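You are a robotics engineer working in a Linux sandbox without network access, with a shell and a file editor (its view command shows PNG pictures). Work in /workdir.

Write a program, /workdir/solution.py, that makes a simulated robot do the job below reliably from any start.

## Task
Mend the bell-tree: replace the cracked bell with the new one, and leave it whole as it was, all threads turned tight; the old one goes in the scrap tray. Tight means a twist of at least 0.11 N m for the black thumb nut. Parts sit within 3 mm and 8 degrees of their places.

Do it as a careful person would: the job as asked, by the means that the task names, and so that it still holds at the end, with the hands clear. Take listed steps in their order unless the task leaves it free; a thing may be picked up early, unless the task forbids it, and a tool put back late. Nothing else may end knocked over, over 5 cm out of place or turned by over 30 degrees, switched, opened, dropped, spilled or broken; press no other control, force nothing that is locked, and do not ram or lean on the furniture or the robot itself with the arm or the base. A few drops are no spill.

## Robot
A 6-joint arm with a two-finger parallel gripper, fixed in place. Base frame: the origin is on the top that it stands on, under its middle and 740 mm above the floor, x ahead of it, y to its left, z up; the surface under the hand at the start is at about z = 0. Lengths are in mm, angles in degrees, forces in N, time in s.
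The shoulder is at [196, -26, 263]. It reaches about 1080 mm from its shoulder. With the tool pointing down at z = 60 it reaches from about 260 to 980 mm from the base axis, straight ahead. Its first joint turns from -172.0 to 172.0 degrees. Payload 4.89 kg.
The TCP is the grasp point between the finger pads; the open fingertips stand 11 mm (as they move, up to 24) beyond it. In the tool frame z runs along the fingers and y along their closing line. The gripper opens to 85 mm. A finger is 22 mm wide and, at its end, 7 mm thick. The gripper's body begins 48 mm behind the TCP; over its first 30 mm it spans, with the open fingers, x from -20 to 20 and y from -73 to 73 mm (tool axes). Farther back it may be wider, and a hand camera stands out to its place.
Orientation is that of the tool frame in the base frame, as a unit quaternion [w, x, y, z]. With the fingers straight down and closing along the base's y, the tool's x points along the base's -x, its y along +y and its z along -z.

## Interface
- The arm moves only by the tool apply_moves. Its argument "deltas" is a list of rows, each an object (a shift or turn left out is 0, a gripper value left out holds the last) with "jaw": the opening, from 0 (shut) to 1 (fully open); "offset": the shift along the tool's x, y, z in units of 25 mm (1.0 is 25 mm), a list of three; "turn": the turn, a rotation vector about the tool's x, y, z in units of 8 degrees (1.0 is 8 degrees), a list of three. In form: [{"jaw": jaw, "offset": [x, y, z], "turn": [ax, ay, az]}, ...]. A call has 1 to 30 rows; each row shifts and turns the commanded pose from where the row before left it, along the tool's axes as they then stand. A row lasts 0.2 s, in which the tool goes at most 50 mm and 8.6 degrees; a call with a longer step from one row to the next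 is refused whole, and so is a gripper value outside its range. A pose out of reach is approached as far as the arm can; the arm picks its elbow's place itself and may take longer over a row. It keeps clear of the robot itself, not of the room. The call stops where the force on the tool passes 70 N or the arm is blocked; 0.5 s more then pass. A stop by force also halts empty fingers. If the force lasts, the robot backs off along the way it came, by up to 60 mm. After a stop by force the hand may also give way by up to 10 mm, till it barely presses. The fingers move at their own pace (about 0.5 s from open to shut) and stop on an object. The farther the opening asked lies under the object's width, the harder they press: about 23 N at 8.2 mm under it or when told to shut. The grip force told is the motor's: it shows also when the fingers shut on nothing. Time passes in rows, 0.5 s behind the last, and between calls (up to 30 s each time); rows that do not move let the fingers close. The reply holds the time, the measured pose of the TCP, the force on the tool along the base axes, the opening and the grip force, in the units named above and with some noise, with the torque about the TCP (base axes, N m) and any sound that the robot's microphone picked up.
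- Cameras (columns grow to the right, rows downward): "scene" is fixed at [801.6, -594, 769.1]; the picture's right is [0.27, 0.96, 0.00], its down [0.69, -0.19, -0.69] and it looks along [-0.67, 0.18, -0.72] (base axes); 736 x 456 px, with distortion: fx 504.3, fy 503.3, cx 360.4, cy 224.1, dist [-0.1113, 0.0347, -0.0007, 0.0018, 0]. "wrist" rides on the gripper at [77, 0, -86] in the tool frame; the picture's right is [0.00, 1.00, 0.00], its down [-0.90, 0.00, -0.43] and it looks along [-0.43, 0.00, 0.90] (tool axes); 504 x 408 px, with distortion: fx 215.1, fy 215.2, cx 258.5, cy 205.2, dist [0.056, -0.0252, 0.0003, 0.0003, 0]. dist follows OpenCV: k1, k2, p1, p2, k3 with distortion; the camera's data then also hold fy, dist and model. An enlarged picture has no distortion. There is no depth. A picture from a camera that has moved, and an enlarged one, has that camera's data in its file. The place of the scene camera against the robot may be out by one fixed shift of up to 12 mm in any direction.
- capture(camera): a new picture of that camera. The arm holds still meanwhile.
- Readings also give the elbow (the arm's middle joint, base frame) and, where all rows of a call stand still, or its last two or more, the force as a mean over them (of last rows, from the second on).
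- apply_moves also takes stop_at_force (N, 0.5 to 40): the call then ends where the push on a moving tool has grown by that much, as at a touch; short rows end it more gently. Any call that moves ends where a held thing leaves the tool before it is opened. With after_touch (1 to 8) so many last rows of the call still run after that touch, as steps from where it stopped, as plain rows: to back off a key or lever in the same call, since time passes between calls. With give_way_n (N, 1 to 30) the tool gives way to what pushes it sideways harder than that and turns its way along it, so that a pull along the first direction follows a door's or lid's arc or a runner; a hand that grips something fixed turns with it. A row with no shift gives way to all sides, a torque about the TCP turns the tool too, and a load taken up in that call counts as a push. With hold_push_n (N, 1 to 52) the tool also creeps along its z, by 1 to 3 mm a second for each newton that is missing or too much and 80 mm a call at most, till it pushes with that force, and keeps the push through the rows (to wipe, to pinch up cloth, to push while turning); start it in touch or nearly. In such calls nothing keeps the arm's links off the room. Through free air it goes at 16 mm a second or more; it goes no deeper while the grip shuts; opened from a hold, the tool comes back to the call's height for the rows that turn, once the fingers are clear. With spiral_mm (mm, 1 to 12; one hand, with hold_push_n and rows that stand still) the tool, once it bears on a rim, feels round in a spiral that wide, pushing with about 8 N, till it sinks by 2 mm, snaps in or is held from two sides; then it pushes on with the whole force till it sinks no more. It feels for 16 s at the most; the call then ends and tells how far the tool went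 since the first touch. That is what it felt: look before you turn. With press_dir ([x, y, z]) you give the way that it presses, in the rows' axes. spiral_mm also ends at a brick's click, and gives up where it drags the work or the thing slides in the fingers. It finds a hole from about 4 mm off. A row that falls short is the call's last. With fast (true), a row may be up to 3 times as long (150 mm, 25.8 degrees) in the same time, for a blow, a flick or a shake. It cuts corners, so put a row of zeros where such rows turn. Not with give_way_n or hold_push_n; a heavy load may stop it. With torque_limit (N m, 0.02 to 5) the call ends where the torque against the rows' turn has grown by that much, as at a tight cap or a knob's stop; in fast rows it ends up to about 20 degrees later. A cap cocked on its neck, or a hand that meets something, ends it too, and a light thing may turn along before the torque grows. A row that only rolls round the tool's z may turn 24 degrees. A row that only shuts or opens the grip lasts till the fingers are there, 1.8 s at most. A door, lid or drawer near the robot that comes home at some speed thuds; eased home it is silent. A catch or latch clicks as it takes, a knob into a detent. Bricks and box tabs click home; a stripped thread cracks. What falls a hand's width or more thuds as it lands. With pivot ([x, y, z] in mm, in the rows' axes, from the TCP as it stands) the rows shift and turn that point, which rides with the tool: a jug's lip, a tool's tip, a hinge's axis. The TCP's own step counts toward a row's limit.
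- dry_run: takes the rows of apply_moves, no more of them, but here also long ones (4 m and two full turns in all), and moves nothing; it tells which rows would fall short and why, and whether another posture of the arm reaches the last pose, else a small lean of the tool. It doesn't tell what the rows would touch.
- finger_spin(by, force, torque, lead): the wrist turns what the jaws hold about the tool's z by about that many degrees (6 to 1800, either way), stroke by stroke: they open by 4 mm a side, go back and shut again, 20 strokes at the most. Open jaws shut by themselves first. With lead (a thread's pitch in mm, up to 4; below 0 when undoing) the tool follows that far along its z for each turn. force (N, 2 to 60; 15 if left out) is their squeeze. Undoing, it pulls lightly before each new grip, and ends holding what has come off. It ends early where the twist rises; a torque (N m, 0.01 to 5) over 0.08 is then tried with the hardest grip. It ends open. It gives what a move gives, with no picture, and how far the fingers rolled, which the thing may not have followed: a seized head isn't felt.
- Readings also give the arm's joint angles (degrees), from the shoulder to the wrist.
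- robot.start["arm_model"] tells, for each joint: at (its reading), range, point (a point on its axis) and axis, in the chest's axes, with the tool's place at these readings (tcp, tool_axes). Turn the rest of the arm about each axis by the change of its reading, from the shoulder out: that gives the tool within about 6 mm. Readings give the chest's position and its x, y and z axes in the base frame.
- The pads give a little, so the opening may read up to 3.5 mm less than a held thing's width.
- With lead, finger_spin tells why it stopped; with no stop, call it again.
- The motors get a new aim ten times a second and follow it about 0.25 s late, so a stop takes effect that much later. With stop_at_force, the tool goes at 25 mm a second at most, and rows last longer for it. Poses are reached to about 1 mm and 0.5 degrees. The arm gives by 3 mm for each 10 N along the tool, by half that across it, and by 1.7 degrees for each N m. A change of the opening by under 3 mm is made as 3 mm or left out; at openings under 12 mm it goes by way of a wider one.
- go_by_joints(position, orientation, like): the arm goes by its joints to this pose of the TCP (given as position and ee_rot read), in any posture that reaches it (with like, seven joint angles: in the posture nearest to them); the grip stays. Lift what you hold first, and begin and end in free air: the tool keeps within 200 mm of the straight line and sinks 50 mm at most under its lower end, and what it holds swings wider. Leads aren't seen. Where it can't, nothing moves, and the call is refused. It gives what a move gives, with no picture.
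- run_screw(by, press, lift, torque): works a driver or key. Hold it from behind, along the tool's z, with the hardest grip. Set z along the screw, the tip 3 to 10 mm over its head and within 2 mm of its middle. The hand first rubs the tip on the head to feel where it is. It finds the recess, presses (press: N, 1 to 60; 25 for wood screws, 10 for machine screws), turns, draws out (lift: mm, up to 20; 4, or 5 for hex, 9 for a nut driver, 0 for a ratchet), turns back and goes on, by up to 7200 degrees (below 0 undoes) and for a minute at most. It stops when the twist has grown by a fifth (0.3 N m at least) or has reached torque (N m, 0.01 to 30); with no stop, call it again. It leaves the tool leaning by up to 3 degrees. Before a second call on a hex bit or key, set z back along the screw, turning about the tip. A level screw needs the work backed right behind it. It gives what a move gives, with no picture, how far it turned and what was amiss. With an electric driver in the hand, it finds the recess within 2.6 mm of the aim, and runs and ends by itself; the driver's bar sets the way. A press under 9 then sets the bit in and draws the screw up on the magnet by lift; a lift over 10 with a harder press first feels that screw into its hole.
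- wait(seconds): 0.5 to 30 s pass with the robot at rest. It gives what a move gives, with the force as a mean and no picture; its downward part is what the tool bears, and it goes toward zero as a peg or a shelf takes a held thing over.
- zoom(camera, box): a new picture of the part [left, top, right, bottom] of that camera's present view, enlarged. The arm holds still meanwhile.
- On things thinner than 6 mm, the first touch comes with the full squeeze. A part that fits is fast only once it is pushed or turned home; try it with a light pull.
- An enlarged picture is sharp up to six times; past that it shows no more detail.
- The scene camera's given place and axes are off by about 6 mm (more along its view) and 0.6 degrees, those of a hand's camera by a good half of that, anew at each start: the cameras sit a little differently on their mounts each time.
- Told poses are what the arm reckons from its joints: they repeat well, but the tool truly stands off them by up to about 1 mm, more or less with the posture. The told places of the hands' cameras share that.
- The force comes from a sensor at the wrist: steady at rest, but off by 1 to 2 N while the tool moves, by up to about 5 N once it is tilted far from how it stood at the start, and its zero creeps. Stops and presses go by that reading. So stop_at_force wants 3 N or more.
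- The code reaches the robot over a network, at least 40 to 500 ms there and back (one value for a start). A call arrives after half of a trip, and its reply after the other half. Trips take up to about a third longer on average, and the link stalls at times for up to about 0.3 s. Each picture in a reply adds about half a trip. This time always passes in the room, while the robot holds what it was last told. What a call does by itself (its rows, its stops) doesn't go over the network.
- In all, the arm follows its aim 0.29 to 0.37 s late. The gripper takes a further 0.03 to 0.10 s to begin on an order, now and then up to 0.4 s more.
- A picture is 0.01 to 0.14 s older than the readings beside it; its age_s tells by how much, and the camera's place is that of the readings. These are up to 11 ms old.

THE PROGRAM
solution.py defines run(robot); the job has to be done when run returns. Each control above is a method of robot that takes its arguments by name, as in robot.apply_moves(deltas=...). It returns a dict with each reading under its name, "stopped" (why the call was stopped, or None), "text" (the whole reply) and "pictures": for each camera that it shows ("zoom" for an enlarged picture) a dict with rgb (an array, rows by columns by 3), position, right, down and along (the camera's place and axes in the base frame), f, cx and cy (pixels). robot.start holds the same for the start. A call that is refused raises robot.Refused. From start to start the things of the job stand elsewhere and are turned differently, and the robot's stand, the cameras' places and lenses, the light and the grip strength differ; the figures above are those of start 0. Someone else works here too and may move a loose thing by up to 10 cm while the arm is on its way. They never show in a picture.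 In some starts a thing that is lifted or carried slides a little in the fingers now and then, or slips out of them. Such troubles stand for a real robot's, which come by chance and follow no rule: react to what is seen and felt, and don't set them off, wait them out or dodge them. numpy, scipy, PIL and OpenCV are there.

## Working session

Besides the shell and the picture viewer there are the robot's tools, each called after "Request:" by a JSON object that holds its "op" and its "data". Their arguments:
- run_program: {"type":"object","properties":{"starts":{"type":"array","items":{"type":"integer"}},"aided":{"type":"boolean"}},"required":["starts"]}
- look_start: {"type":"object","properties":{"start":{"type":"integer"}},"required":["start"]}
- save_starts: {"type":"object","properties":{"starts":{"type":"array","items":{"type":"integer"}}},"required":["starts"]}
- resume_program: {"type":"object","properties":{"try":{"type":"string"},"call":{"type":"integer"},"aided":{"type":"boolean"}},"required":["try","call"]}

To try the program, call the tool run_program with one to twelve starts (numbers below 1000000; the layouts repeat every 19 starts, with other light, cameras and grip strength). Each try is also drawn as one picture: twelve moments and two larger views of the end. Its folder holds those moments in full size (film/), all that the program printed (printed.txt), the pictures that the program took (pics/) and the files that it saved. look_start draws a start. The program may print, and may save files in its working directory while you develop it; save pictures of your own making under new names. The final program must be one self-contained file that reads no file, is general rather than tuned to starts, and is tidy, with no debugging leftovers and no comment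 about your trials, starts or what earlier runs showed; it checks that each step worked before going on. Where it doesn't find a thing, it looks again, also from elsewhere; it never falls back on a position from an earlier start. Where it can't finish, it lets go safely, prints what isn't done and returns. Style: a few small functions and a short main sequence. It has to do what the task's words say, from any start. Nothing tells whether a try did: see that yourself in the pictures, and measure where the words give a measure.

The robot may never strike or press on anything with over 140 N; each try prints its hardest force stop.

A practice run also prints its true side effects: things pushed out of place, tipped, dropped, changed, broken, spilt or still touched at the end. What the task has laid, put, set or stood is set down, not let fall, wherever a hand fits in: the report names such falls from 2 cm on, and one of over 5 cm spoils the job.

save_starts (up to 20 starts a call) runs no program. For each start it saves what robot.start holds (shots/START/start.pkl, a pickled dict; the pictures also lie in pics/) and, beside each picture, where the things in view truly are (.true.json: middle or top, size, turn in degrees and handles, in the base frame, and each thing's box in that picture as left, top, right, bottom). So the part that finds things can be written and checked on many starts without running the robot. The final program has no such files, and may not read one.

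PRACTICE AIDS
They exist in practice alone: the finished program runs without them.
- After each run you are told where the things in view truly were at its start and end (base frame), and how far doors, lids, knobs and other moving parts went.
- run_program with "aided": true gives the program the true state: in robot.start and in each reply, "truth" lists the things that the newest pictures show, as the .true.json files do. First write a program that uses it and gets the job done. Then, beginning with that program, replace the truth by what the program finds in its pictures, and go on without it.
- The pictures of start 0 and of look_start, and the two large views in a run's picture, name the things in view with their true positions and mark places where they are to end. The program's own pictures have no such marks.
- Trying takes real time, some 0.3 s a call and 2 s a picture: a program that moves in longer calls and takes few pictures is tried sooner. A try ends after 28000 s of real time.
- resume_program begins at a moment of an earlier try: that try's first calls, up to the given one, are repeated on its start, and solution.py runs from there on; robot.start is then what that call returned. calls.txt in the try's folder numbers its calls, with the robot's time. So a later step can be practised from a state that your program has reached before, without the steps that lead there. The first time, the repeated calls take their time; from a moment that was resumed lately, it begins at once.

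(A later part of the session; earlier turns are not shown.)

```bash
    gap, index = cKDTree(key(*view.edges)).query(key(view.project(middle + offsets), angles, 0 * angles))
    found = gap < 1
    return offsets[found], view.edges[0][index[found]], np.c_[np.cos(angles), np.sin(angles)][found], found.mean()


def fit(view, shape, guess, guess_axis, slack=(10, 10, 10), tilt_slack=10.0, reaches=(3, 2, 1.2, 0.8, 0.5)):
    """Fits a shape to the edges near a guess. Gives the share of its contour that fits, its middle and its axis."""
    middle, axis = guess, guess_axis
    for reach in reaches:
        offsets, pixels, normals, _ = match(view, shape, middle, axis, reach)

        def misfit(step):
            turn = Rotation.from_rotvec(step[3:] @ across(axis), degrees=True)
            gaps = ((view.project(middle + step[:3] + offsets @ turn.as_matrix().T) - pixels) * normals).sum(1)
            gaps /= view.scale(middle)
            return np.r_[gaps / np.hypot(1, 4 * gaps / reach) ** 0.5 / 0.7, (middle + step[:3] - guess) / slack,
                         np.degrees(turn.apply(axis) - guess_axis) / tilt_slack]

        step = least_squares(misfit, np.zeros(5), max_nfev=6).x
        middle, axis = middle + step[:3], Rotation.from_rotvec(step[3:] @ across(axis), degrees=True).apply(axis)
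    return match(view, shape, middle, axis, 0.5)[3], middle, axis


def best(results):
    return max(results, key=lambda result: result[0])


def tilts(axis):
    return [axis, *unit(axis + 0.3 * spokes(8, axis))]


def spot_tree(view):
    """How much the likeliest place looks like a cone of brass on a dark foot, and that place."""
    places, ring = lattice(view.eye, 600, 6), spokes(12)
    cone = np.concatenate([radius * ring + height * UP for radius, height in ((32, 52), (30, 75), (27, 99))])
    score = view.share("gold", places, cone) * view.share("dark", places, 48 * ring + 11 * UP)
    score *= 1 - view.share("dark", places, 68 * ring) - view.share("gold", places, 68 * ring)
    return score.max(), places[score.argmax()]


def spot_tray(views, near):
    """The share of the tray that shows red at its likeliest place, and that place."""
    places = lattice(near, 500, 5)
    red = np.any([view.sample(view.colours["red"], places + TRAY_RIM * UP) for view in views], axis=0)
    densest = places[ndimage.uniform_filter(red.reshape(201, 201).astype(float), 22).argmax()]
    patch = places[red & (length(places - densest) < TRAY_SIDE)]
    return len(patch) * 25 / TRAY_SIDE ** 2, patch.mean(0) if len(patch) else near


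def bare_table(view, tree):
    """The pixels of the smooth surface that the tree stands on."""
    slope = np.linalg.norm(np.gradient(view.tints * np.reshape([1, 3, 3], (3, 1, 1)), axis=(1, 2)), axis=(0, 1))
    smooth = slope < 0.012 + 2 * np.median(slope[:FINGER_ROW])
    around = tree + np.concatenate([radius * spokes(40) for radius in (90, 130, 170)])
    around = around[view.sample(smooth & ~view.colours["dark"], around) > 0]
    if len(around) < 20:
        return np.zeros_like(smooth)
    light, red, blue = [tint - np.median(view.sample(tint, around)) for tint in view.tints]
    alike = smooth & (abs(light + 0.2) < 0.65) & (abs(red + 0.03) < 0.1) & (abs(blue - 0.04) < 0.16)
    labels = ndimage.label(ndimage.binary_opening(alike, iterations=2))[0]
    table = labels == 1 + np.bincount(view.sample(labels, around).astype(int), minlength=2)[1:].argmax()
    return ndimage.binary_closing(table, iterations=2)


def spot_bell(views, tables, tree):
    """The likeliest place of a loose bell: a disc of brass with bare table or felt around it."""
    places, scores = lattice(tree, 500, 5) + 20 * UP, []
    for view, table in zip(views, tables):
        ground = view.sample(table | view.colours["green"], places[:, None] + 46 * spokes(16)).mean(1)
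        scores.append(view.share("gold", places, 22 * spokes(12)) ** 2 * ground)
    return places[(np.sum(scores, axis=0) * (length(places - tree) > 80)).argmax()]


def tall_points(first, second):
    """Points of things that stand high above the table, from two pictures taken side by side."""
    greys = [cv2.cvtColor(view.rgb[:FINGER_ROW], cv2.COLOR_RGB2GRAY) for view in (first, second)]
    corners = cv2.goodFeaturesToTrack(greys[0], 600, 0.01, 4)
    moved = cv2.calcOpticalFlowPyrLK(*greys, corners, None, winSize=(13, 13))[0]
    back = cv2.calcOpticalFlowPyrLK(*greys[::-1], moved, None, winSize=(13, 13))[0]
    rays, other_rays, base = first.rays(corners[:, 0]), second.rays(moved[:, 0]), second.eye - first.eye
    normals = np.cross(rays, other_rays)
    points = first.eye + rays * ((np.cross(base, other_rays) * normals).sum(1) / (length(normals) ** 2 + 1e-12))[:, None]
    sound = (length(back - corners)[:, 0] < 0.5) & (abs(normals @ unit(base)) < 0.003)
    points = points[sound & (points[:, 2] > 60) & (points[:, 2] < 350)]
    return points[(length(points[:, None] - points) < 45).sum(1) > 3]


def calibrate(sightings, tree):
    """The tree's place and the camera's mount that best explain where its nut and foot were seen."""
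    seen = [(view, (middle - view.eye) @ view.axes, level, radius) for view, middle, level, radius in sightings]

    def misfit(values):
        gaps = [values[2:] / [0.7, 3, 3, 3, 0.3, 0.3, 0.3]]
        for view, local, level, radius in seen:
            view.remount(values[3:])
            gap, sight = (values[:3] + level * UP - view.eye) @ view.axes - local, unit(local)
            gaps.append(np.r_[across(sight) @ gap / 0.2, sight @ gap * radius / (0.15 * length(local))])
        return np.concatenate(gaps)

    return np.split(least_squares(misfit, np.r_[tree, np.zeros(6)], loss="soft_l1").x, [3])


# ---------------------------------------------------------------- the arm

@dataclass(eq=False)
class Part:
    name: str
    shape: Shape
    width: float
    seat: float
    middle: np.ndarray
    axis: np.ndarray

    def hold(self, lean=LEAN):
        """Where the part's middle and axis are to lie in the tool frame, so that the fingers clear what it stands on."""
        fingertip = np.sqrt(57.15 ** 2 - (max(self.width, 33) / 2 - 4.9) ** 2) - 32
        return np.array([-5.2, 0, fingertip - 5.4]) - (11 - self.shape.height / 2) * upward(lean), upward(lean)


class Arm:
    """Moves the hand, takes its pictures and knows what it holds."""

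    def __init__(self, robot):
        self.robot, self.mount, self.held, self.hold = robot, np.zeros(6), None, None
        self.note(robot.start)
        self.first_pose, self.first_view = self.pose, View(robot.start["pictures"]["wrist"], self.mount)

    def note(self, reply, aim=None):
        """Takes in a reply, and tells whether the hand got to its aim."""
        self.pose = make_pose(np.array(reply["position"]), Rotation.from_quat(np.roll(reply["ee_rot"], -1)))
        self.width = reply["gripper_width"]
        arrived = aim is not None and not reply["stopped"] and abs((self.pose - aim + 180) % 360 - 180).max() < 4
        self.aim = aim if arrived else self.pose
        if self.held:
            part = self.held
            part.middle, part.axis = to_base(self.pose, self.hold[0]), attitude(self.pose).apply(self.hold[1])
            if self.width < 8:
                self.held = None
                raise Mishap(f"the {part.name} slipped out of the fingers")
        return arrived

    def rows(self, poses, step, turn):
        path = [self.aim]
        for pose in poses:
            change = pose - path[-1]
            count = np.ceil(max(length(change[:3]) / step, abs(change[3:]).sum() / turn))
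            path += list(np.linspace(path[-1], pose, int(count) + 1)[1:])
        return [{"offset": (to_tool(old, new[:3]) / 25).tolist(),
                 "turn": ((attitude(old).inv() * attitude(new)).as_rotvec(degrees=True) / 8).tolist()}
                for old, new in zip(path, path[1:])] or [{}]

    def can_reach(self, poses):
        return "would fall short" not in self.robot.dry_run(deltas=self.rows(poses, 200, 40))["text"]

    def move(self, *poses, step=35.0, **guards):
        """Goes through the poses, and tells whether it got to the last one."""
        rows = self.rows(poses, step, 8)
        for first in range(0, len(rows), 30):
            reply = self.robot.apply_moves(deltas=rows[first:first + 30], **guards)
            if reply["stopped"]:
                break
        return self.note(reply, poses[-1])

    def touches(self, pose, step):
        """Feels its way to a pose, and tells whether it met something."""
        return not self.move(pose, step=step, stop_at_force=4)

    def settle(self, pose):
        """Goes to a pose, and takes out most of what the motors leave."""
        self.move(pose)
        for _ in range(4):
            miss = (pose - self.pose)[:3]
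            if length(miss[:2]) < 0.3:
                break
            self.move(shifted(self.aim, 0.6 * miss))

    def jaws(self, opening):
        self.note(self.robot.apply_moves(deltas=[{"jaw": min(opening / 85, 1)}, {}]), self.aim)

    def release(self):
        self.held = None
        self.jaws(self.width + 16)
        self.move(shifted(self.aim, 30 * UP), step=10)

    def capture(self):
        return View(self.robot.capture(camera="wrist")["pictures"]["wrist"], self.mount)

    def zoom(self, point, span):
        """An enlarged picture that shows so many mm around a point."""
        twin, size = to_base(self.first_pose, to_tool(self.pose, point)), np.array(self.first_view.rgb.shape[1::-1])
        half = np.clip(span * self.first_view.scale(twin) / size[1], 1 / 6, 0.98) * size / 2
        centre = np.clip(self.first_view.project(twin), half + 1, size - half - 1)
        box = np.r_[centre - half, centre + half].round().astype(int).tolist()
        return View(self.robot.zoom(camera="wrist", box=box)["pictures"]["zoom"], self.mount)


# ---------------------------------------------------------------- the work place

class Bench:
    """Knows what stands where, looks for it again, and finds the hand a clear way to it."""

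    def __init__(self, arm):
        self.arm, self.parts, self.tall = arm, [], np.empty((0, 3))
        self.tree = self.tray = self.spots = self.loose_bell = None

    def cost(self, pose):
        """How awkward a pose is: close to tall things, cramped, stretched or far from the present one."""
        middles, radii = arm_balls(pose)
        gaps = [middles[:, 2] + 30, length(middles[:, None] - self.tall).min(1, initial=1e3) - 10]
        if self.tree is not None:
            gaps += [length(middles - self.tree - height * UP) - 45 + height / 7 for height in range(40, 191, 30)]
        clearance = (np.min(gaps, axis=0) - radii).min()
        stretch = length(middles[-1] - [60, 0, 263])
        turn = max(abs(pose[3] - easy_heading(pose)) - 75, 0) + abs(pose[3:] - self.arm.aim[3:]).sum() / 4
        return np.inf if clearance < 5 else 5 * max(50 - clearance, 0) + max(abs(stretch - 560) - 140, 0) + turn

    def reach(self, poses, shift, penalties=0.0):
        """Goes to the handiest of some poses, but for a shift, over the top of everything. Gives that pose."""
        arm, costs = self.arm, np.array([self.cost(pose) for pose in poses]) + penalties
        for index in np.argsort(costs)[:min(np.isfinite(costs).sum(), 40)]:
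            goal = shifted(poses[index], shift)
            near = length((goal - arm.aim)[:2]) < 30 and abs(goal - arm.aim)[3:].max() < 22
            route = [goal] if near else [raised(arm.aim), raised(goal), goal]
            if arm.can_reach(route + [poses[index]]):
                if not arm.move(*route):
                    raise Mishap("the arm was stopped on its way")
                return poses[index]
        raise Mishap("the hand has no clear way there")

    def look_down(self, place, height, turn=None):
        """Brings the camera over a place, with the hand turned about so far from its easy heading."""
        turns = np.arange(-135, 151, 15)
        poses = poses_for((CAMERA, upward(-25)), np.r_[place[:2], height + 110], turns=turns)
        self.reach(poses, 0 * UP, 0.0 if turn is None else 5.0 * abs(turns - turn))

    def scan(self):
        """Adds the tall things in sight to the obstacles, and gives a picture."""
        first = self.arm.capture()
        self.arm.move(shifted(self.arm.aim, attitude(self.arm.aim).apply([0, 35, 0])))
        second = self.arm.capture()
        if length(second.eye - first.eye) > 20:
            self.tall = np.vstack([self.tall, tall_points(first, second)])
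        return first

    def find_tree(self):
        """Looks for the tree from high up, swinging farther round the robot until it shows."""
        start = self.arm.pose if self.tree is None else self.tree
        for swing in (0, -35, 35, -70, 70, -105, 105):
            bearing = np.arctan2(start[1], start[0]) + np.radians(swing)
            try:
                self.look_down(600 * np.array([np.cos(bearing), np.sin(bearing)]), SURVEY_Z, 0)
            except Mishap:
                continue
            score, place = spot_tree(self.arm.capture())
            if score > 0.2:
                self.look_down(place, SURVEY_Z, 0)
                share, middle, _ = vote(self.arm.zoom(place, 200), FOOT, place + 5.5 * UP, UP, 30)
                if share > 0.6:
                    self.tree = middle * [1, 1, 0]
                    return
        raise Mishap("the bell-tree is not to be seen")

    def survey(self):
        """Finds the tree, the tray, the loose bell, the obstacles and the bare table, and calibrates the camera."""
        self.find_tree()
        self.tall, views, sightings = np.empty((0, 3)), [], []
        for height, turn in ((SURVEY_Z, 0), (SURVEY_Z, -90), (SURVEY_Z, 90), (TRAVEL_Z, 90), (TRAVEL_Z, -90), (TRAVEL_Z, 0)):
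            self.look_down(self.tree, height, turn)
            view = self.arm.zoom(self.tree, 150)
            for shape, level in ((NUT, NUT_SEAT), (FOOT, FOOT.height / 2)):
                share, middle, _ = fit(view, shape, *vote(view, shape, self.tree + level * UP, UP, 15)[1:], 30, 0.01)
                sightings += [(view, middle, level, shape.radius)] * int(share > 0.55)
            if height == SURVEY_Z:
                views.append(self.scan())
        if len(sightings) < 10:
            raise Mishap("the bell-tree was not seen clearly")
        self.tree, self.arm.mount = calibrate(sightings, self.tree)
        self.chart(views)

    def chart(self, views):
        for view in views:
            view.remount(self.arm.mount)
        tables, places = [bare_table(view, self.tree) for view in views], lattice(self.tree, 400, 10)
        bare = np.any([view.sample(table, places) for view, table in zip(views, tables)], axis=0)
        self.spots = places[ndimage.distance_transform_edt(bare.reshape(81, 81), 10).ravel() >= 50]
        self.tall = self.tall[length((self.tall - self.tree)[:, :2]) > 60]
        self.tray = spot_tray(views, self.tree)[1]
        self.loose_bell = spot_bell(views, tables, self.tree)

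    def check_tree(self):
        """Measures anew where the rod stands."""
        view = self.arm.zoom(self.tree + 100 * UP, 130)
        share, foot, _ = fit(view, FOOT, *vote(view, FOOT, self.tree + 5.5 * UP, UP, 15)[1:], (10, 10, 0.01), 0.01)
        if share < 0.4:
            self.find_tree()
            raise Mishap("the bell-tree has moved")
        end = np.r_[foot[:2], self.tree[2] + ROD_TOP - ROD_END.height / 2]
        share, rod, _ = fit(self.arm.zoom(end, 40), ROD_END, end, UP, (2, 2, 0.01), 0.01, (1.2, 0.8, 0.5, 0.3))
        self.tree = np.r_[(rod if share > 0.4 else foot)[:2], self.tree[2]]

    def on_rod(self, part):
        return length((part.middle - self.tree)[:2]) < 10

    def search(self, part):
        """Finds a loose part roughly: from above its last known place, then from around it."""
        for place in np.r_[part.middle[:2], 15] + np.vstack([0 * UP, 200 * spokes(6)]):
            try:
                self.look_down(place, TRAVEL_Z)
            except Mishap:
                continue
            view = self.arm.zoom(place, 300)
            for reach in (15, 130):
                share, middle, axis = best(vote(view, part.shape, place, axis, reach) for axis in tilts(UP))
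                others = [other.middle for other in self.parts if other is not part]
                if share > 0.6 and length((middle - others)[:, :2]).min() > 15:
                    part.middle, part.axis = middle, UP
                    return
        raise Mishap(f"the {part.name} is not to be seen")

    def measure(self, part, slack=(10, 10, 10)):
        """Measures the pose of a part from close by."""
        view = self.arm.zoom(part.middle, 2 * part.shape.radius + 25)
        guesses = [vote(view, part.shape, part.middle, axis, 14) for axis in tilts(part.axis)]
        share, middle, axis = best(fit(view, part.shape, *guess[1:], slack) for guess in (guesses[0], best(guesses)))
        if share < 0.45:
            raise Mishap(f"the {part.name} is not where it should be")
        part.middle, part.axis = middle, axis
        if part is self.arm.held:
            self.arm.hold = to_tool(self.arm.pose, middle), attitude(self.arm.pose).inv().apply(axis)


# ---------------------------------------------------------------- steps

def pick(bench, part):
    """Grips a part, on the rod or loose, and lifts it clear."""
    arm, threaded = bench.arm, bench.on_rod(part)
    if not threaded:
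        arm.jaws(85)
        bench.search(part)
    for _ in range(4):
        middle, axis = part.middle, part.axis
        pose = bench.reach(poses_for(part.hold(), middle, axis), HOVER * axis)
        if threaded:
            arm.jaws(85)
            bench.check_tree()
            part.middle = bench.tree + part.seat * UP
        else:
            bench.measure(part)
        if length(part.middle - middle) < 8 and angle_between(part.axis, axis) < 5:
            break
    pose = shifted(pose, part.middle - middle)
    arm.jaws(part.width + 20)
    arm.move(shifted(pose, 25 * axis))
    if arm.touches(pose, 4):
        arm.move(shifted(arm.aim, 3 * UP))
    else:
        arm.settle(pose)
    arm.jaws(0)
    if abs(arm.width - part.width - 0.7) > 2.8:
        raise Mishap(f"the fingers did not get the {part.name}")
    arm.held, arm.hold = part, (to_tool(arm.pose, part.middle), part.hold()[1])
    arm.move(shifted(arm.aim, (ROD_TOP + 16 - part.seat if threaded else 30) * UP), step=5)


def set_down(bench, part, places, penalties=0.0):
    """Sets the held part down by touch at the handiest of some places."""
    arm, turns = bench.arm, range(-120, 121, 30)
    poses = [pose for place in places for pose in poses_for(arm.hold, place + part.shape.height / 2 * UP, turns=turns)]
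    pose = bench.reach(poses, HOVER * UP, np.repeat(penalties, len(turns)))
    if arm.touches(shifted(pose, 8 * UP), 5) or not arm.touches(shifted(pose, -6 * UP), 1.5):
        raise Mishap(f"the {part.name} did not meet the surface where it should")
    arm.release()
    bench.measure(part)


def park(bench, part):
    """Sets the held part on the bare table near the tree, well apart from the others."""
    others = [other.middle for other in bench.parts if other is not part]
    apart = length((bench.spots[:, None] - [bench.loose_bell, *others])[..., :2]).min(1)
    spots = bench.spots[(apart > 85) & (length(bench.spots - bench.tree) > 125)]
    spots = spots[np.argsort(length(spots - bench.tree))[:400:8]]
    set_down(bench, part, spots, length(spots - bench.tree))


def behind(pose, distance):
    """A shift against the hand's heading, which brings what lay under the held part into sight."""
    return -distance * np.array([np.cos(np.radians(pose[3])), np.sin(np.radians(pose[3])), 0.0])


def scrap(bench, part):
    """Sets the held part down in the middle of the tray."""
    for turn in (0, 90, -90):
        bench.look_down(bench.tray, TRAVEL_Z + 80, turn)
        views = [bench.arm.capture()]
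        share, bench.tray = spot_tray(views, bench.tray)
        if share > 0.8:
            return set_down(bench, part, [bench.tray + TRAY_FLOOR * UP])
    raise Mishap("the scrap tray is not to be seen")


def thread(bench, part):
    """Lowers the held part over the rod until it sits."""
    arm, entry = bench.arm, ROD_TOP - part.shape.height / 2 + part.shape.depth
    seated = bench.reach(poses_for(arm.hold, bench.tree + part.seat * UP), (TRAVEL_Z - 15 - part.seat) * UP)
    for nudge in np.vstack([0 * UP, 0 * UP, spokes(6)]):
        arm.move(shifted(seated, (ROD_TOP + 25 - part.seat) * UP + behind(seated, 60)))
        bench.check_tree()
        bench.measure(part)
        target = bench.tree + nudge + (entry + 4) * UP
        pose = poses_for(arm.hold, target, turns=[seated[3] - easy_heading(target)])[0]
        arm.move(raised(pose, arm.aim[2]))
        arm.settle(pose)
        for level, step in ((entry - 4, 1), (min(part.seat + 5, entry - 4), 4), (part.seat - 5, 1)):
            if arm.touches(shifted(arm.aim, (bench.tree[2] + level - part.middle[2]) * UP), step):
                break
        if part.middle[2] - bench.tree[2] < (entry - 4 if part.shape is NUT else part.seat + 3):
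            return arm.release()
        arm.move(shifted(arm.aim, (ROD_TOP + 25 - part.middle[2]) * UP), step=5)
    raise Mishap(f"the {part.name} does not go onto the rod")


def straddle(bench, nut):
    """Brings the open fingers straight down around the nut."""
    arm, hold = bench.arm, (np.array([0.0, 0.0, 20.5]), -UP)
    arm.jaws(85)
    bench.look_down(bench.tree, TRAVEL_Z - 30, 0)
    bench.check_tree()
    pose = bench.reach(poses_for(hold, np.r_[bench.tree[:2], nut.middle[2]], turns=[0]), 25 * UP)
    arm.jaws(nut.width + 16)
    if arm.touches(pose, 4):
        raise Mishap("the fingers met something beside the nut")
    arm.settle(pose)
    return hold


def unscrew(bench, nut):
    """Spins the nut off the rod, and lifts it clear."""
    arm, hold = bench.arm, straddle(bench, nut)
    for _ in range(6):
        reply = arm.robot.finger_spin(by=-720, lead=-PITCH, force=15, torque=0.4)
        arm.note(reply)
        if "come off" in reply["text"]:
            arm.held, arm.hold = nut, hold
            arm.jaws(0)
            return arm.move(shifted(arm.aim, 15 * UP), step=5)
    raise Mishap("the nut does not come off")


def tighten(bench, nut):
    """Spins the nut down the rod until it is tight on the top bell."""
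    arm, hold = bench.arm, straddle(bench, nut)
    for _ in range(6):
        reply = arm.robot.finger_spin(by=720, lead=PITCH, force=15, torque=TIGHT)
        arm.note(reply)
        if reply["stopped"]:
            break
    arm.release()


def bring(bench, part, deliver, fetch=pick):
    """Fetches a part and delivers it, and begins again where something goes amiss."""
    for _ in range(3):
        try:
            if bench.arm.held is not part:
                fetch(bench, part)
            return deliver(bench, part)
        except Mishap as mishap:
            print(f"Trying again: {mishap}.")
            if not bench.arm.held:
                bench.arm.release()
            bench.arm.move(raised(bench.arm.aim), step=10)
    raise Mishap(f"the {part.name} could not be brought to its place")


def add_part(bench, name, shape, width, seat, middle=None):
    bench.parts.append(Part(name, shape, width, seat, bench.tree + seat * UP if middle is None else middle, UP))
    return bench.parts[-1]


def run(robot):
    bench = Bench(Arm(robot))
    bench.survey()
    nut = add_part(bench, "nut", NUT, 27.5, NUT_SEAT)
    bring(bench, nut, park, unscrew)
    stack = [nut]
    for tier, width in enumerate(BELL_WIDTHS):
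        bell = add_part(bench, f"bell {tier + 1}", bell_shape(width), width, 171 - TIER * tier)
        if tier == 2:
            break
        spacer = add_part(bench, f"spacer {tier + 1}", SPACER, 15.1, bell.seat - 2)
        for part in (bell, spacer):
            bring(bench, part, park)
            stack.append(part)
    bring(bench, bell, scrap)
    stack.append(add_part(bench, "new bell", bell.shape, bell.width, bell.seat, bench.loose_bell))
    bench.arm.jaws(85)
    bench.look_down(bench.loose_bell, SURVEY_Z, 0)
    bench.scan()
    for part in reversed(stack):
        bring(bench, part, thread)
    tighten(bench, nut)
    bench.arm.move(raised(bench.arm.aim, TRAVEL_Z + 50))
E
cat > dev/trace.py <<'E'


# ================= dev tracing =================
import time as _time, pickle as _pickle, traceback as _tb, functools as _ft
_T = {'f': None, 'log': [], 'depth': 0, 'n': 0}
def _s(x):
    if isinstance(x, Part): return x.name
    if isinstance(x, View): return f"V{x.picture.get('n', '')}"
    if isinstance(x, Shape): return f'S{x.radius:.0f}'
    if isinstance(x, (Bench, Arm)): return ''
    if callable(x): return x.__name__
    if isinstance(x, (float, np.floating)): return f'{x:.2f}'
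    if isinstance(x, np.ndarray):
        if x.size > 9: return f'<{len(x)}>'
        return '[' + ' '.join(f'{v:.3f}' if abs(x).max() <= 1 else f'{v:.2f}' if x.size == 3 else f'{v:.1f}' for v in x.ravel()) + ']'
    if isinstance(x, (list, tuple)): return f'<{len(x)}>' if len(x) > 4 else '(' + ','.join(_s(v) for v in x) + ')'
    return str(x)
def _w(t):
    if _T['f']: _T['f'].write(' ' * _T['depth'] + t + '\n'); _T['f'].flush()
def _traced(fn, enter):
    @_ft.wraps(fn)
    def g(*a, **k):
        head = fn.__name__ + ' ' + ' '.join(_s(x) for x in a[:4] if _s(x))
        if enter: _w('> ' + head); _T['depth'] += 1
        try: r = fn(*a, **k)
        except Exception as e:
            _T['depth'] -= enter; _w(f'! {fn.__name__}: {e!r}'); raise
        _T['depth'] -= enter
        if not enter: _w(f'= {head} -> {_s(r)}')
        elif fn.__name__ == 'check_tree': _w(f'< tree {_s(a[0].tree)}')
        elif fn.__name__ == 'chart': _w(f'< chart tray {_s(a[0].tray)} spots {len(a[0].spots)} tall {len(a[0].tall)}')
        elif fn.__name__ == 'measure': _w(f'< measured {a[1].name} {_s(a[1].middle)} tilt {angle_between(a[1].axis, UP):.1f}' + (f' hold {_s(a[0].arm.hold)}' if a[0].arm.held else ''))
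        elif r is not None: _w(f'< {fn.__name__} {_s(r)}')
        return r
    return g
for _n in ('fit', 'spot_tree', 'spot_tray', 'spot_bell', 'calibrate', 'best', 'tall_points', 'shine'):
    if _n in globals(): globals()[_n] = _traced(globals()[_n], 0)
for _n in ('pick', 'park', 'scrap', 'thread', 'unscrew', 'tighten', 'bring', 'set_down', 'straddle', 'turn_over', 'take_off', 'pick_up', 'inspect'):
    if _n in globals(): globals()[_n] = _traced(globals()[_n], 1)
for _n in ('reach', 'survey', 'chart', 'find_tree', 'check_tree', 'search', 'measure'):
    if hasattr(Bench, _n): setattr(Bench, _n, _traced(getattr(Bench, _n), 1))
_SKIP = ('chest', 'elbow', 'time', 'position', 'ee_rot', 'force:', 'ft_t', 'gripper_w', 'grasp_f', 'joint', 'truth', 'picture')
class _Robot:
    def __init__(s, r):
        s._r = r; s.start = r.start; s.Refused = r.Refused
        _T['log'].append(('start', {}, r.start))
    def __getattr__(s, name):
        def call(**k):
            rep = getattr(s._r, name)(**k)
            _T['n'] += 1
            keep = dict(rep)
            for p in rep.get('pictures', {}).values(): p['n'] = _T['n']
            keep['pictures'] = {c: {**p, 'rgb': cv2.imencode('.png', p['rgb'])[1]} for c, p in rep.get('pictures', {}).items()}
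            _T['log'].append((name, k, keep))
            extra = ' ; '.join(l for l in rep['text'].split('\n') if not l.startswith(_SKIP))
            if name in ('zoom', 'capture'): _w(f"#{_T['n']} {name}")
            elif name == 'dry_run':
                if 'short' in extra: _w(f"#{_T['n']} dry {extra[:110]}")
            else: _w(f"#{_T['n']} {name[:6]} t{rep['time']:.0f} p{rep['position']} F{rep['force']} w{rep['gripper_width']} {'G' if 'stop_at_force' in k else ''} {extra[:300]}".replace(', ', ','))
            return rep
        return call
_run = run
def run(robot):
    _T['f'] = open('trace.txt', 'w')
    try: _run(_Robot(robot))
    except Exception: _w(_tb.format_exc()); print('CRASH', _tb.format_exc()[-300:])
    finally:
        _w(f'cpu {_time.process_time():.0f}'); _pickle.dump(_T['log'], open('log.pkl', 'wb'))
E
cat dev/main.py dev/trace.py > solution.py; python -c "import solution"; grep -n "finger_spin\|come off" runs/003_start6/printed.txt | cut -c1-600 | tail -2; df -h /workdir | tail -1
```

```text
15:spin t 216.1 p [304.3, -492.3, 220.5] F [0.1, 0.0, -0.5] T [0.03, 0.0, 0.01] w 27.5 g 36.5 fingers rolled: -140.0 ; strokes: 2 ; stopped: it has come off its thread and is still held
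/dev/vda        252G  1.7G   80G   3% /
```

Request:
{"op": "run_program", "data": {"starts": [6,2], "aided": true}}

```text
start 6: the program ran to its end; ended at 444 s after 237 calls; force stops 0; side effects: bells cracked is still touched; picture: runs/008_start6/film.png
truly, at the start (base frame, mm): bell tree stand middle [304.0, -493.0, 97.0], turned 134.0 degrees; brass bell middle [304.0, -493.0, 52.0], turned 134.0 degrees; brass bell middle [304.0, -493.0, 75.0], turned 134.0 degrees; brass bell middle [304.0, -493.0, 99.0], turned 134.0 degrees; new bell middle [125.0, -329.0, 23.0], turned 122.0 degrees; brass bell middle [304.0, -493.0, 147.0], turned 134.0 degrees; brass bell middle [304.0, -493.0, 171.0], turned 134.0 degrees; black thumb nut middle [304.0, -493.0, 190.0], turned 134.0 degrees; cracked bell middle [304.0, -493.0, 123.0], turned 134.0 degrees; scrap tray top [364.0, -668.0, 4.0], turned 135.0 degrees
truly, at the end (base frame, mm): bell tree stand middle [304.0, -493.0, 97.0], turned 134.0 degrees; brass bell middle [304.0, -493.0, 52.0], turned 134.0 degrees; brass bell middle [304.0, -493.0, 76.0], turned 134.0 degrees; steel spacer middle [304.0, -493.0, 97.0], turned 134.0 degrees; brass bell middle [304.0, -493.0, 100.0], turned 134.0 degrees; steel spacer middle [303.0, -493.0, 121.0], turned 134.0 degrees; new bell middle [125.0, -329.0, 23.0], turned 122.0 degrees; steel spacer middle [313.0, -333.0, 11.0], turned 127.0 degrees; brass bell middle [384.0, -393.0, 11.0], turned -169.0 degrees; steel spacer middle [242.0, -602.0, 11.0], turned 115.0 degrees; brass bell middle [432.0, -491.0, 11.0], turned 139.0 degrees; black thumb nut middle [163.0, -524.0, 8.0], turned -180.0 degrees; cracked bell middle [330.0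, -651.0, 338.0], turned -16.0 degrees; scrap tray top [364.0, -668.0, 4.0], turned 135.0 degrees; scrap tray middle [364.0, -668.0, 13.0], turned 135.0 degrees
Trying again: the scrap tray is not to be seen.
Trying again: the scrap tray is not to be seen.
Trying again: the scrap tray is not to be seen.
CRASH scrap)
    ~~~~~^^^^^^^^^^^^^^^^^^^^
  File "solution.py", line 790, in g
    try: r = fn(*a, **k)
             ~~^^^^^^^^^
  File "solution.py", line 735, in bring
    raise Mishap(f"the {part.name} could not be brought to its place")
<run_path>.Mishap: the bell 3 could not be brought to its place

start 2: the program ran to its end; ended at 548 s after 308 calls; force stops 0; side effects: bells bell3 on the floor; picture: runs/008_start2/film.png
truly, at the start (base frame, mm): bell tree stand middle [492.0, -267.0, 97.0], turned 121.0 degrees; brass bell middle [492.0, -267.0, 52.0], turned 121.0 degrees; brass bell middle [492.0, -267.0, 75.0], turned 121.0 degrees; brass bell middle [492.0, -267.0, 99.0], turned 121.0 degrees; new bell middle [248.0, -254.0, 20.0], turned -89.0 degrees; brass bell middle [492.0, -267.0, 147.0], turned 121.0 degrees; brass bell middle [492.0, -267.0, 171.0], turned 121.0 degrees; black thumb nut middle [492.0, -267.0, 190.0], turned 121.0 degrees; cracked bell middle [492.0, -267.0, 123.0], turned 121.0 degrees; scrap tray top [722.0, -209.0, 4.0], turned -175.0 degrees; felted board middle [315.0, -211.0, 6.0], turned -171.0 degrees; scrap tray middle [722.0, -209.0, 13.0], turned -175.0 degrees; bell tree leaflet middle [237.0, -482.0, 133.0], turned 175.0 degrees
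truly, at the end (base frame, mm): bell tree stand middle [492.0, -267.0, 97.0], turned 121.0 degrees; brass bell middle [492.0, -267.0, 52.0], turned 121.0 degrees; brass bell middle [492.0, -267.0, 76.0], turned 121.0 degrees; brass bell middle [492.0, -267.0, 100.0], turned 121.0 degrees; steel spacer middle [492.0, -268.0, 121.0], turned 122.0 degrees; new bell middle [-945.0, -490.0, -729.0], turned 130.0 degrees; steel spacer middle [531.0, -59.0, 11.0], turned 130.0 degrees; brass bell middle [469.0, -118.0, 11.0], turned 169.0 degrees; steel spacer middle [542.0, -407.0, 11.0], turned 124.0 degrees; brass bell middle [600.0, -326.0, 11.0], turned 110.0 degrees; black thumb nut middle [562.0, -137.0, 8.0], turned 165.0 degrees; cracked bell middle [728.0, -199.0, 15.0], turned 9.0 degrees; scrap tray top [722.0, -209.0, 4.0], turned -175.0 degrees
Trying again: the bell 3 slipped out of the fingers.
Trying again: the bell-tree is not to be seen.
CRASH ^^^^^^^^^^^^^^^^^^
  File "solution.py", line 425, in move
    return self.note(reply, poses[-1])
           ~~~~~~~~~^^^^^^^^^^^^^^^^^^
  File "solution.py", line 402, in note
    raise Mishap(f"the {part.name} slipped out of the fingers")
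<run_path>.Mishap: the new bell slipped out of the fingers
```

```bash
cd /workdir; cut -c1-190 runs/008_start2/trace.txt | grep -v -E '^ *#[0-9]+ (zoom|capture)' | awk '/> bring bell 3/{f=1} f' | cut -c1-170 | head -150 | grep -v '> reach' 
```

```text
> bring bell 3 scrap
  #144 apply_ t406 p[497.8,-264.2,182.9] F[-1.5,-1.4,-0.8] w32.5  
 < reach [497.6 -264.1 138.2 208.1 -39.0 -0.0]
 #145 apply_ t407 p[497.7,-264.1,182.9] F[-1.6,-0.9,-0.1] w85.2  mean force: [-1.55,-1.27,-0.23]
 > check_tree 
  = fit V146 S55 [492.29 -268.32 5.47] [0.000 0.000 1.000] -> (1.00,[492.77 -267.04 5.47],[0.000 0.000 1.000])
  = fit V147 S3 [492.77 -267.04 190.97] [0.000 0.000 1.000] -> (1.00,[492.85 -266.99 190.97],[-0.000 -0.000 1.000])
 < tree [492.85 -266.99 -0.03]
 #148 apply_ t409 p[497.7,-264.1,182.8] F[-1.4,-1.4,-0.1] w75.3  mean force: [-1.53,-1.27,-0.29]
 #149 apply_ t410 p[497.7,-264.0,163.3] F[-1.0,-1.5,-0.1] w75.3  
 #150 apply_ t413 p[497.8,-264.0,137.8] F[-1.1,-1.7,-0.5] w75.3 G 
 #151 apply_ t414 p[497.9,-264.0,137.7] F[-1.1,-1.6,-0.4] w75.3  mean force: [-1.16,-1.41,-0.39]
 #152 apply_ t415 p[497.1,-264.3,138.4] F[-0.8,-1.9,-1.0] w75.3  
 #153 apply_ t416 p[497.3,-264.1,138.2] F[-1.1,-1.5,-0.5] w75.3  
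 #154 apply_ t417 p[497.6,-265.2,138.3] F[-0.9,-0.9,-0.7] w75.3  
 #155 apply_ t418 p[498.1,-264.5,138.2] F[-1.3,-1.2,-0.6] w75.3  
 #156 apply_ t420 p[498.8,-264.7,139.3] F[-1.7,-1.0,2.6] w56.4  mean force: [-1.22,-0.94,1.96]
 #157 apply_ t422 p[497.6,-264.1,163.9] F[-0.7,-1.7,-0.7] w5.6  stopped in row 7: the held thing left the tool; the commanded pose is now the measured one
 #158 apply_ t424 p[497.7,-264.1,163.9] F[-1.4,-1.3,-0.9] w22.0  mean force: [-1.26,-1.46,-0.85]
 #159 apply_ t425 p[497.5,-264.1,193.9] F[-1.3,-1.2,-0.8] w22.0  
 #160 apply_ t428 p[497.4,-263.7,274.8] F[-1.5,-1.2,-1.0] w22.0  
  #162 apply_ t429 p[496.4,-263.6,207.8] F[-1.3,-0.8,-0.1] w22.0  
 < reach [496.5 -263.8 162.9 208.0 -38.6 0.1]
 #163 apply_ t431 p[496.4,-263.8,207.3] F[-1.1,-0.8,-0.2] w85.2  mean force: [-1.1,-0.94,-0.24]
 > check_tree 
  = fit V164 S55 [492.85 -266.99 5.47] [0.000 0.000 1.000] -> (1.00,[492.67 -266.65 5.47],[-0.000 0.000 1.000])
  = fit V165 S3 [492.67 -266.65 190.97] [0.000 0.000 1.000] -> (1.00,[492.67 -266.65 190.97],[0.000 -0.000 1.000])
 < tree [492.67 -266.65 -0.03]
  #167 apply_ t432 p[496.6,-264.0,182.8] F[-1.1,-1.0,0.0] w85.2  
 < reach [497.4 -264.1 138.3 208.0 -38.6 0.1]
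 #168 apply_ t434 p[496.6,-263.9,182.8] F[-1.5,-0.7,-0.3] w85.2  mean force: [-1.4,-0.98,-0.22]
 > check_tree 
  = fit V169 S55 [493.23 -267.70 5.47] [0.000 0.000 1.000] -> (1.00,[492.82 -266.92 5.47],[0.000 -0.000 1.000])
  = fit V170 S3 [492.82 -266.92 190.97] [0.000 0.000 1.000] -> (1.00,[492.88 -266.82 190.97],[0.000 -0.000 1.000])
 < tree [492.88 -266.82 -0.03]
 #171 apply_ t436 p[496.6,-263.9,182.8] F[-1.4,-1.2,-0.2] w75.3  mean force: [-1.33,-0.97,-0.3]
 #172 apply_ t437 p[497.1,-264.7,163.0] F[-1.2,-1.3,-0.2] w75.3  
 #173 apply_ t439 p[497.3,-264.5,138.1] F[-1.2,-1.4,-0.6] w75.3 G 
 #174 apply_ t440 p[497.3,-264.5,138.1] F[-0.9,-1.1,-0.1] w75.3  mean force: [-1.25,-1.3,-0.33]
 #175 apply_ t441 p[497.3,-264.5,138.1] F[-1.2,-1.1,-0.5] w75.3  
 #176 apply_ t442 p[497.3,-264.5,138.1] F[-1.2,-1.4,-0.2] w75.3  
 #177 apply_ t443 p[498.3,-264.1,137.9] F[-1.4,-1.1,-0.5] w75.3  
 #178 apply_ t444 p[497.1,-264.4,137.8] F[-1.0,-1.1,-0.3] w75.3  
 #179 apply_ t446 p[497.1,-264.4,137.9] F[-1.3,-1.2,-0.7] w57.4  mean force: [-1.23,-1.09,-0.38]
 #180 apply_ t451 p[498.0,-264.0,225.5] F[-1.3,-1.4,-1.9] w57.4  
 > scrap bell 3
   #182 apply_ t454 p[748.5,-223.9,353.3] F[-0.8,-1.2,-2.5] w56.7  
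  < reach [748.8 -224.8 354.5 151.3 -25.0 -0.0]
  = spot_tray (V183) [719.43 -208.76 0.00] -> (0.68,[705.93 -199.00 0.00])
   #185 apply_ t458 p[721.8,-169.2,353.2] F[-0.6,-1.0,-0.9] w56.7  
  < reach [721.9 -169.6 354.5 241.4 -25.0 -0.0]
  = spot_tray (V186) [705.93 -199.00 0.00] -> (0.71,[716.08 -225.25 0.00])
   #188 apply_ t464 p[699.3,-253.7,352.9] F[1.2,1.3,-1.4] w56.7  
  < reach [699.3 -254.2 354.5 59.9 -25.0 -0.0]
  = spot_tray (V189) [716.08 -225.25 0.00] -> (0.80,[728.98 -198.52 0.00])
  > set_down bell 3 ([728.98 -198.52 4.00])
    #191 apply_ t467 p[729.0,-202.8,73.3] F[1.5,0.3,-1.6] w56.7  
   < reach [729.3 -203.5 29.7 92.4 -39.0 -0.0]
   #192 apply_ t470 p[729.1,-202.4,36.5] F[1.4,0.6,-1.7] w56.7 G 
   #193 apply_ t472 p[728.7,-202.8,30.7] F[1.8,1.2,0.4] w56.7 G stopped in row 7: the force on the tool changed by as much as was asked; the commanded pose now lies on th
   #194 apply_ t473 p[728.7,-202.8,30.6] F[2.0,0.7,-0.5] w72.5  mean force: [1.69,0.75,-0.35]
   #195 apply_ t475 p[728.7,-202.8,60.3] F[1.1,0.4,-1.0] w72.5  
   > measure bell 3
    = best <9> -> (0.98,[728.41 -198.95 16.02],[0.001 -0.003 1.000])
    = fit V196 S28 [728.41 -198.95 16.02] [0.001 -0.003 1.000] -> (0.92,[729.03 -198.72 16.10],[-0.001 -0.001 1.000])
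    = fit V196 S28 [728.41 -198.95 16.02] [0.001 -0.003 1.000] -> (0.92,[729.03 -198.72 16.10],[-0.001 -0.001 1.000])
    = best <generator object Bench.measure.<locals>.<genexpr> at 0x7f2cf4632540> -> (0.92,[729.03 -198.72 16.10],[-0.001 -0.001 1.000])
   < measured bell 3 [729.03 -198.72 16.10] tilt 0.1
#197 apply_ t477 p[728.7,-202.8,60.1] F[1.6,0.9,-1.1] w85.2  mean force: [1.47,0.54,-1.17]
 #199 apply_ t482 p[260.4,-290.2,429.5] F[1.2,0.5,-1.2] w85.2  
< reach [260.1 -289.6 429.5 102.3 -25.0 0.0]
#201 apply_ t484 p[294.5,-282.8,429.2] F[0.5,0.3,-0.6] w85.2  
= tall_points V200 V202 -> <5>
> bring new bell thread
 #203 apply_ t485 p[294.5,-282.8,429.3] F[0.6,0.4,-0.4] w85.2  mean force: [0.46,0.42,-0.62]
 > search new bell
   #205 apply_ t487 p[260.6,-291.3,274.3] F[0.7,-0.2,-1.0] w85.2  
  < reach [260.1 -289.6 274.5 102.3 -25.0 0.0]
  = best <generator object Bench.search.<locals>.<genexpr> at 0x7f2cf46986a0> -> (0.81,[247.73 -253.59 15.00],[-0.287 0.000 0.958])
  #208 apply_ t492 p[252.4,-259.0,74.9] F[-0.7,-0.9,-1.2] w85.2  
 < reach [252.3 -256.6 30.1 146.4 -39.0 -0.0]
 > measure new bell
  = best <9> -> (0.94,[247.73 -253.59 15.00],[-0.287 0.000 0.958])
  = fit V209 S28 [249.37 -253.23 15.00] [0.000 0.000 1.000] -> (0.39,[250.55 -253.63 14.47],[0.131 0.022 0.991])
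  = fit V209 S28 [247.73 -253.59 15.00] [-0.287 0.000 0.958] -> (0.76,[248.33 -253.95 14.04],[-0.293 -0.034 0.955])
  = best <generator object Bench.measure.<locals>.<genexpr> at 0x7f2cf4631140> -> (0.76,[248.33 -253.95 14.04],[-0.293 -0.034 0.955])
 < measured new bell [248.33 -253.95 14.04] tilt 17.2
  #211 apply_ t494 p[235.5,-262.4,72.2] F[0.6,-0.5,-0.9] w85.2  
 < reach [248.3 -257.5 29.7 153.0 -25.2 -12.1]
 > measure new bell
  = best <9> -> (0.97,[251.75 -253.19 14.04],[-0.293 -0.034 0.955])
  = fit V212 S28 [251.75 -253.19 14.04] [-0.293 -0.034 0.955] -> (1.00,[249.30 -253.76 20.15],[-0.348 -0.053 0.936])
  = fit V212 S28 [251.75 -253.19 14.04] [-0.293 -0.034 0.955] -> (1.00,[249.30 -253.76 20.15],[-0.348 -0.053 0.936])
  = best <generator object Bench.measure.<locals>.<genexpr> at 0x7f2cf4631140> -> (1.00,[249.30 -253.76 20.15],[-0.348 -0.053 0.936])
 < measured new bell [249.30 -253.76 20.15] tilt 20.6
 #213 apply_ t496 p[235.2,-262.5,72.2] F[0.5,-0.3,-0.9] w75.3  mean force: [0.6,-0.21,-0.78]
 #214 apply_ t497 p[242.4,-260.8,59.4] F[0.2,-0.4,-1.1] w75.3  
 #215 apply_ t500 p[249.0,-259.7,35.3] F[0.4,-0.2,-0.3] w75.3 G 
 #216 apply_ t501 p[249.0,-259.7,35.5] F[0.2,-0.2,-0.1] w75.3  mean force: [0.17,-0.2,-0.56]
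 #217 apply_ t502 p[249.7,-258.2,35.2] F[-0.1,-0.2,-0.5] w75.3  
 #218 apply_ t503 p[249.7,-258.2,35.2] F[-0.1,0.2,-0.7] w75.3  
 #219 apply_ t504 p[249.3,-257.3,36.2] F[0.4,-0.4,-0.7] w75.3  
 #220 apply_ t506 p[249.4,-257.6,36.6] F[-0.5,0.6,2.3] w56.7  mean force: [-0.23,0.15,1.71]
 #221 apply_ t508 p[249.1,-256.7,65.6] F[0.1,-0.7,-2.8] w55.2  
 > thread new bell
   #223 apply_ t512 p[497.6,-269.5,275.0] F[-0.6,-1.3,-2.4] w55.2  
  < reach [497.9 -270.0 139.0 148.1 -39.0 -0.0]
  #224 apply_ t513 p[548.9,-302.0,235.2] F[-0.3,-1.0,-3.0] w55.2  
  > check_tree 
   = fit V225 S55 [492.88 -266.82 5.47] [0.000 0.000 1.000] -> (0.33,[493.04 -266.65 5.47],[-0.000 0.000 1.000])
   > find_tree 
     #227 apply_ t516 p[550.8,-309.7,429.1] F[-0.2,0.3,-2.3] w55.2  
    < reach [551.1 -309.5 429.5 134.4 -25.0 -0.0]
    = spot_tree V228 -> (0.69,[488.42 -267.60 0.00])
     #230 apply_ t518 p[511.5,-292.4,428.9] F[0.4,-0.2,-2.7] w55.2  
    < reach [511.1 -292.2 429.5 132.6 -25.0 -0.0]
     #233 apply_ t521 p[274.3,-570.2,429.4] F[0.7,0.5,-1.8] w55.2  
    < reach [272.9 -569.8 429.5 97.8 -25.0 0.0]
    = spot_tree V234 -> (0.52,[487.27 -268.72 0.00])
     #236 apply_ t525 p[508.9,-292.8,429.5] F[-0.1,-0.6,-2.3] w55.2  
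    < reach [509.8 -293.4 429.5 132.4 -25.0 -0.0]
     #239 apply_ t528 p[626.8,66.0,427.8] F[-1.1,-1.1,-2.4] w53.9  
    < reach [629.2 64.5 429.5 172.9 -25.0 -0.0]
    = spot_tree V240 -> (0.52,[494.30 -265.19 0.00])
     #242 apply_ t532 p[516.7,-289.2,428.8] F[0.0,0.0,-2.2] w53.9  
    < reach [517.2 -289.5 429.5 133.3 -25.0 -0.0]
     #244 dry would fall short: row 4 (row 4: the arm would meet the robot's body; short by 81.0 mm and 8.0 degrees; no clea
     #245 dry would fall short: row 4 (row 4: the arm would meet the robot's body; short by 149.0 mm and 18.0 degrees; no cl
     #247 apply_ t538 p[-92.6,-629.9,429.4] F[1.4,0.5,-0.2] w9.6  heard: thud ; stopped in row 20: the held thing left the tool; the commanded pose is now the measured on
    ! reach: Mishap('the arm was stopped on its way')
```

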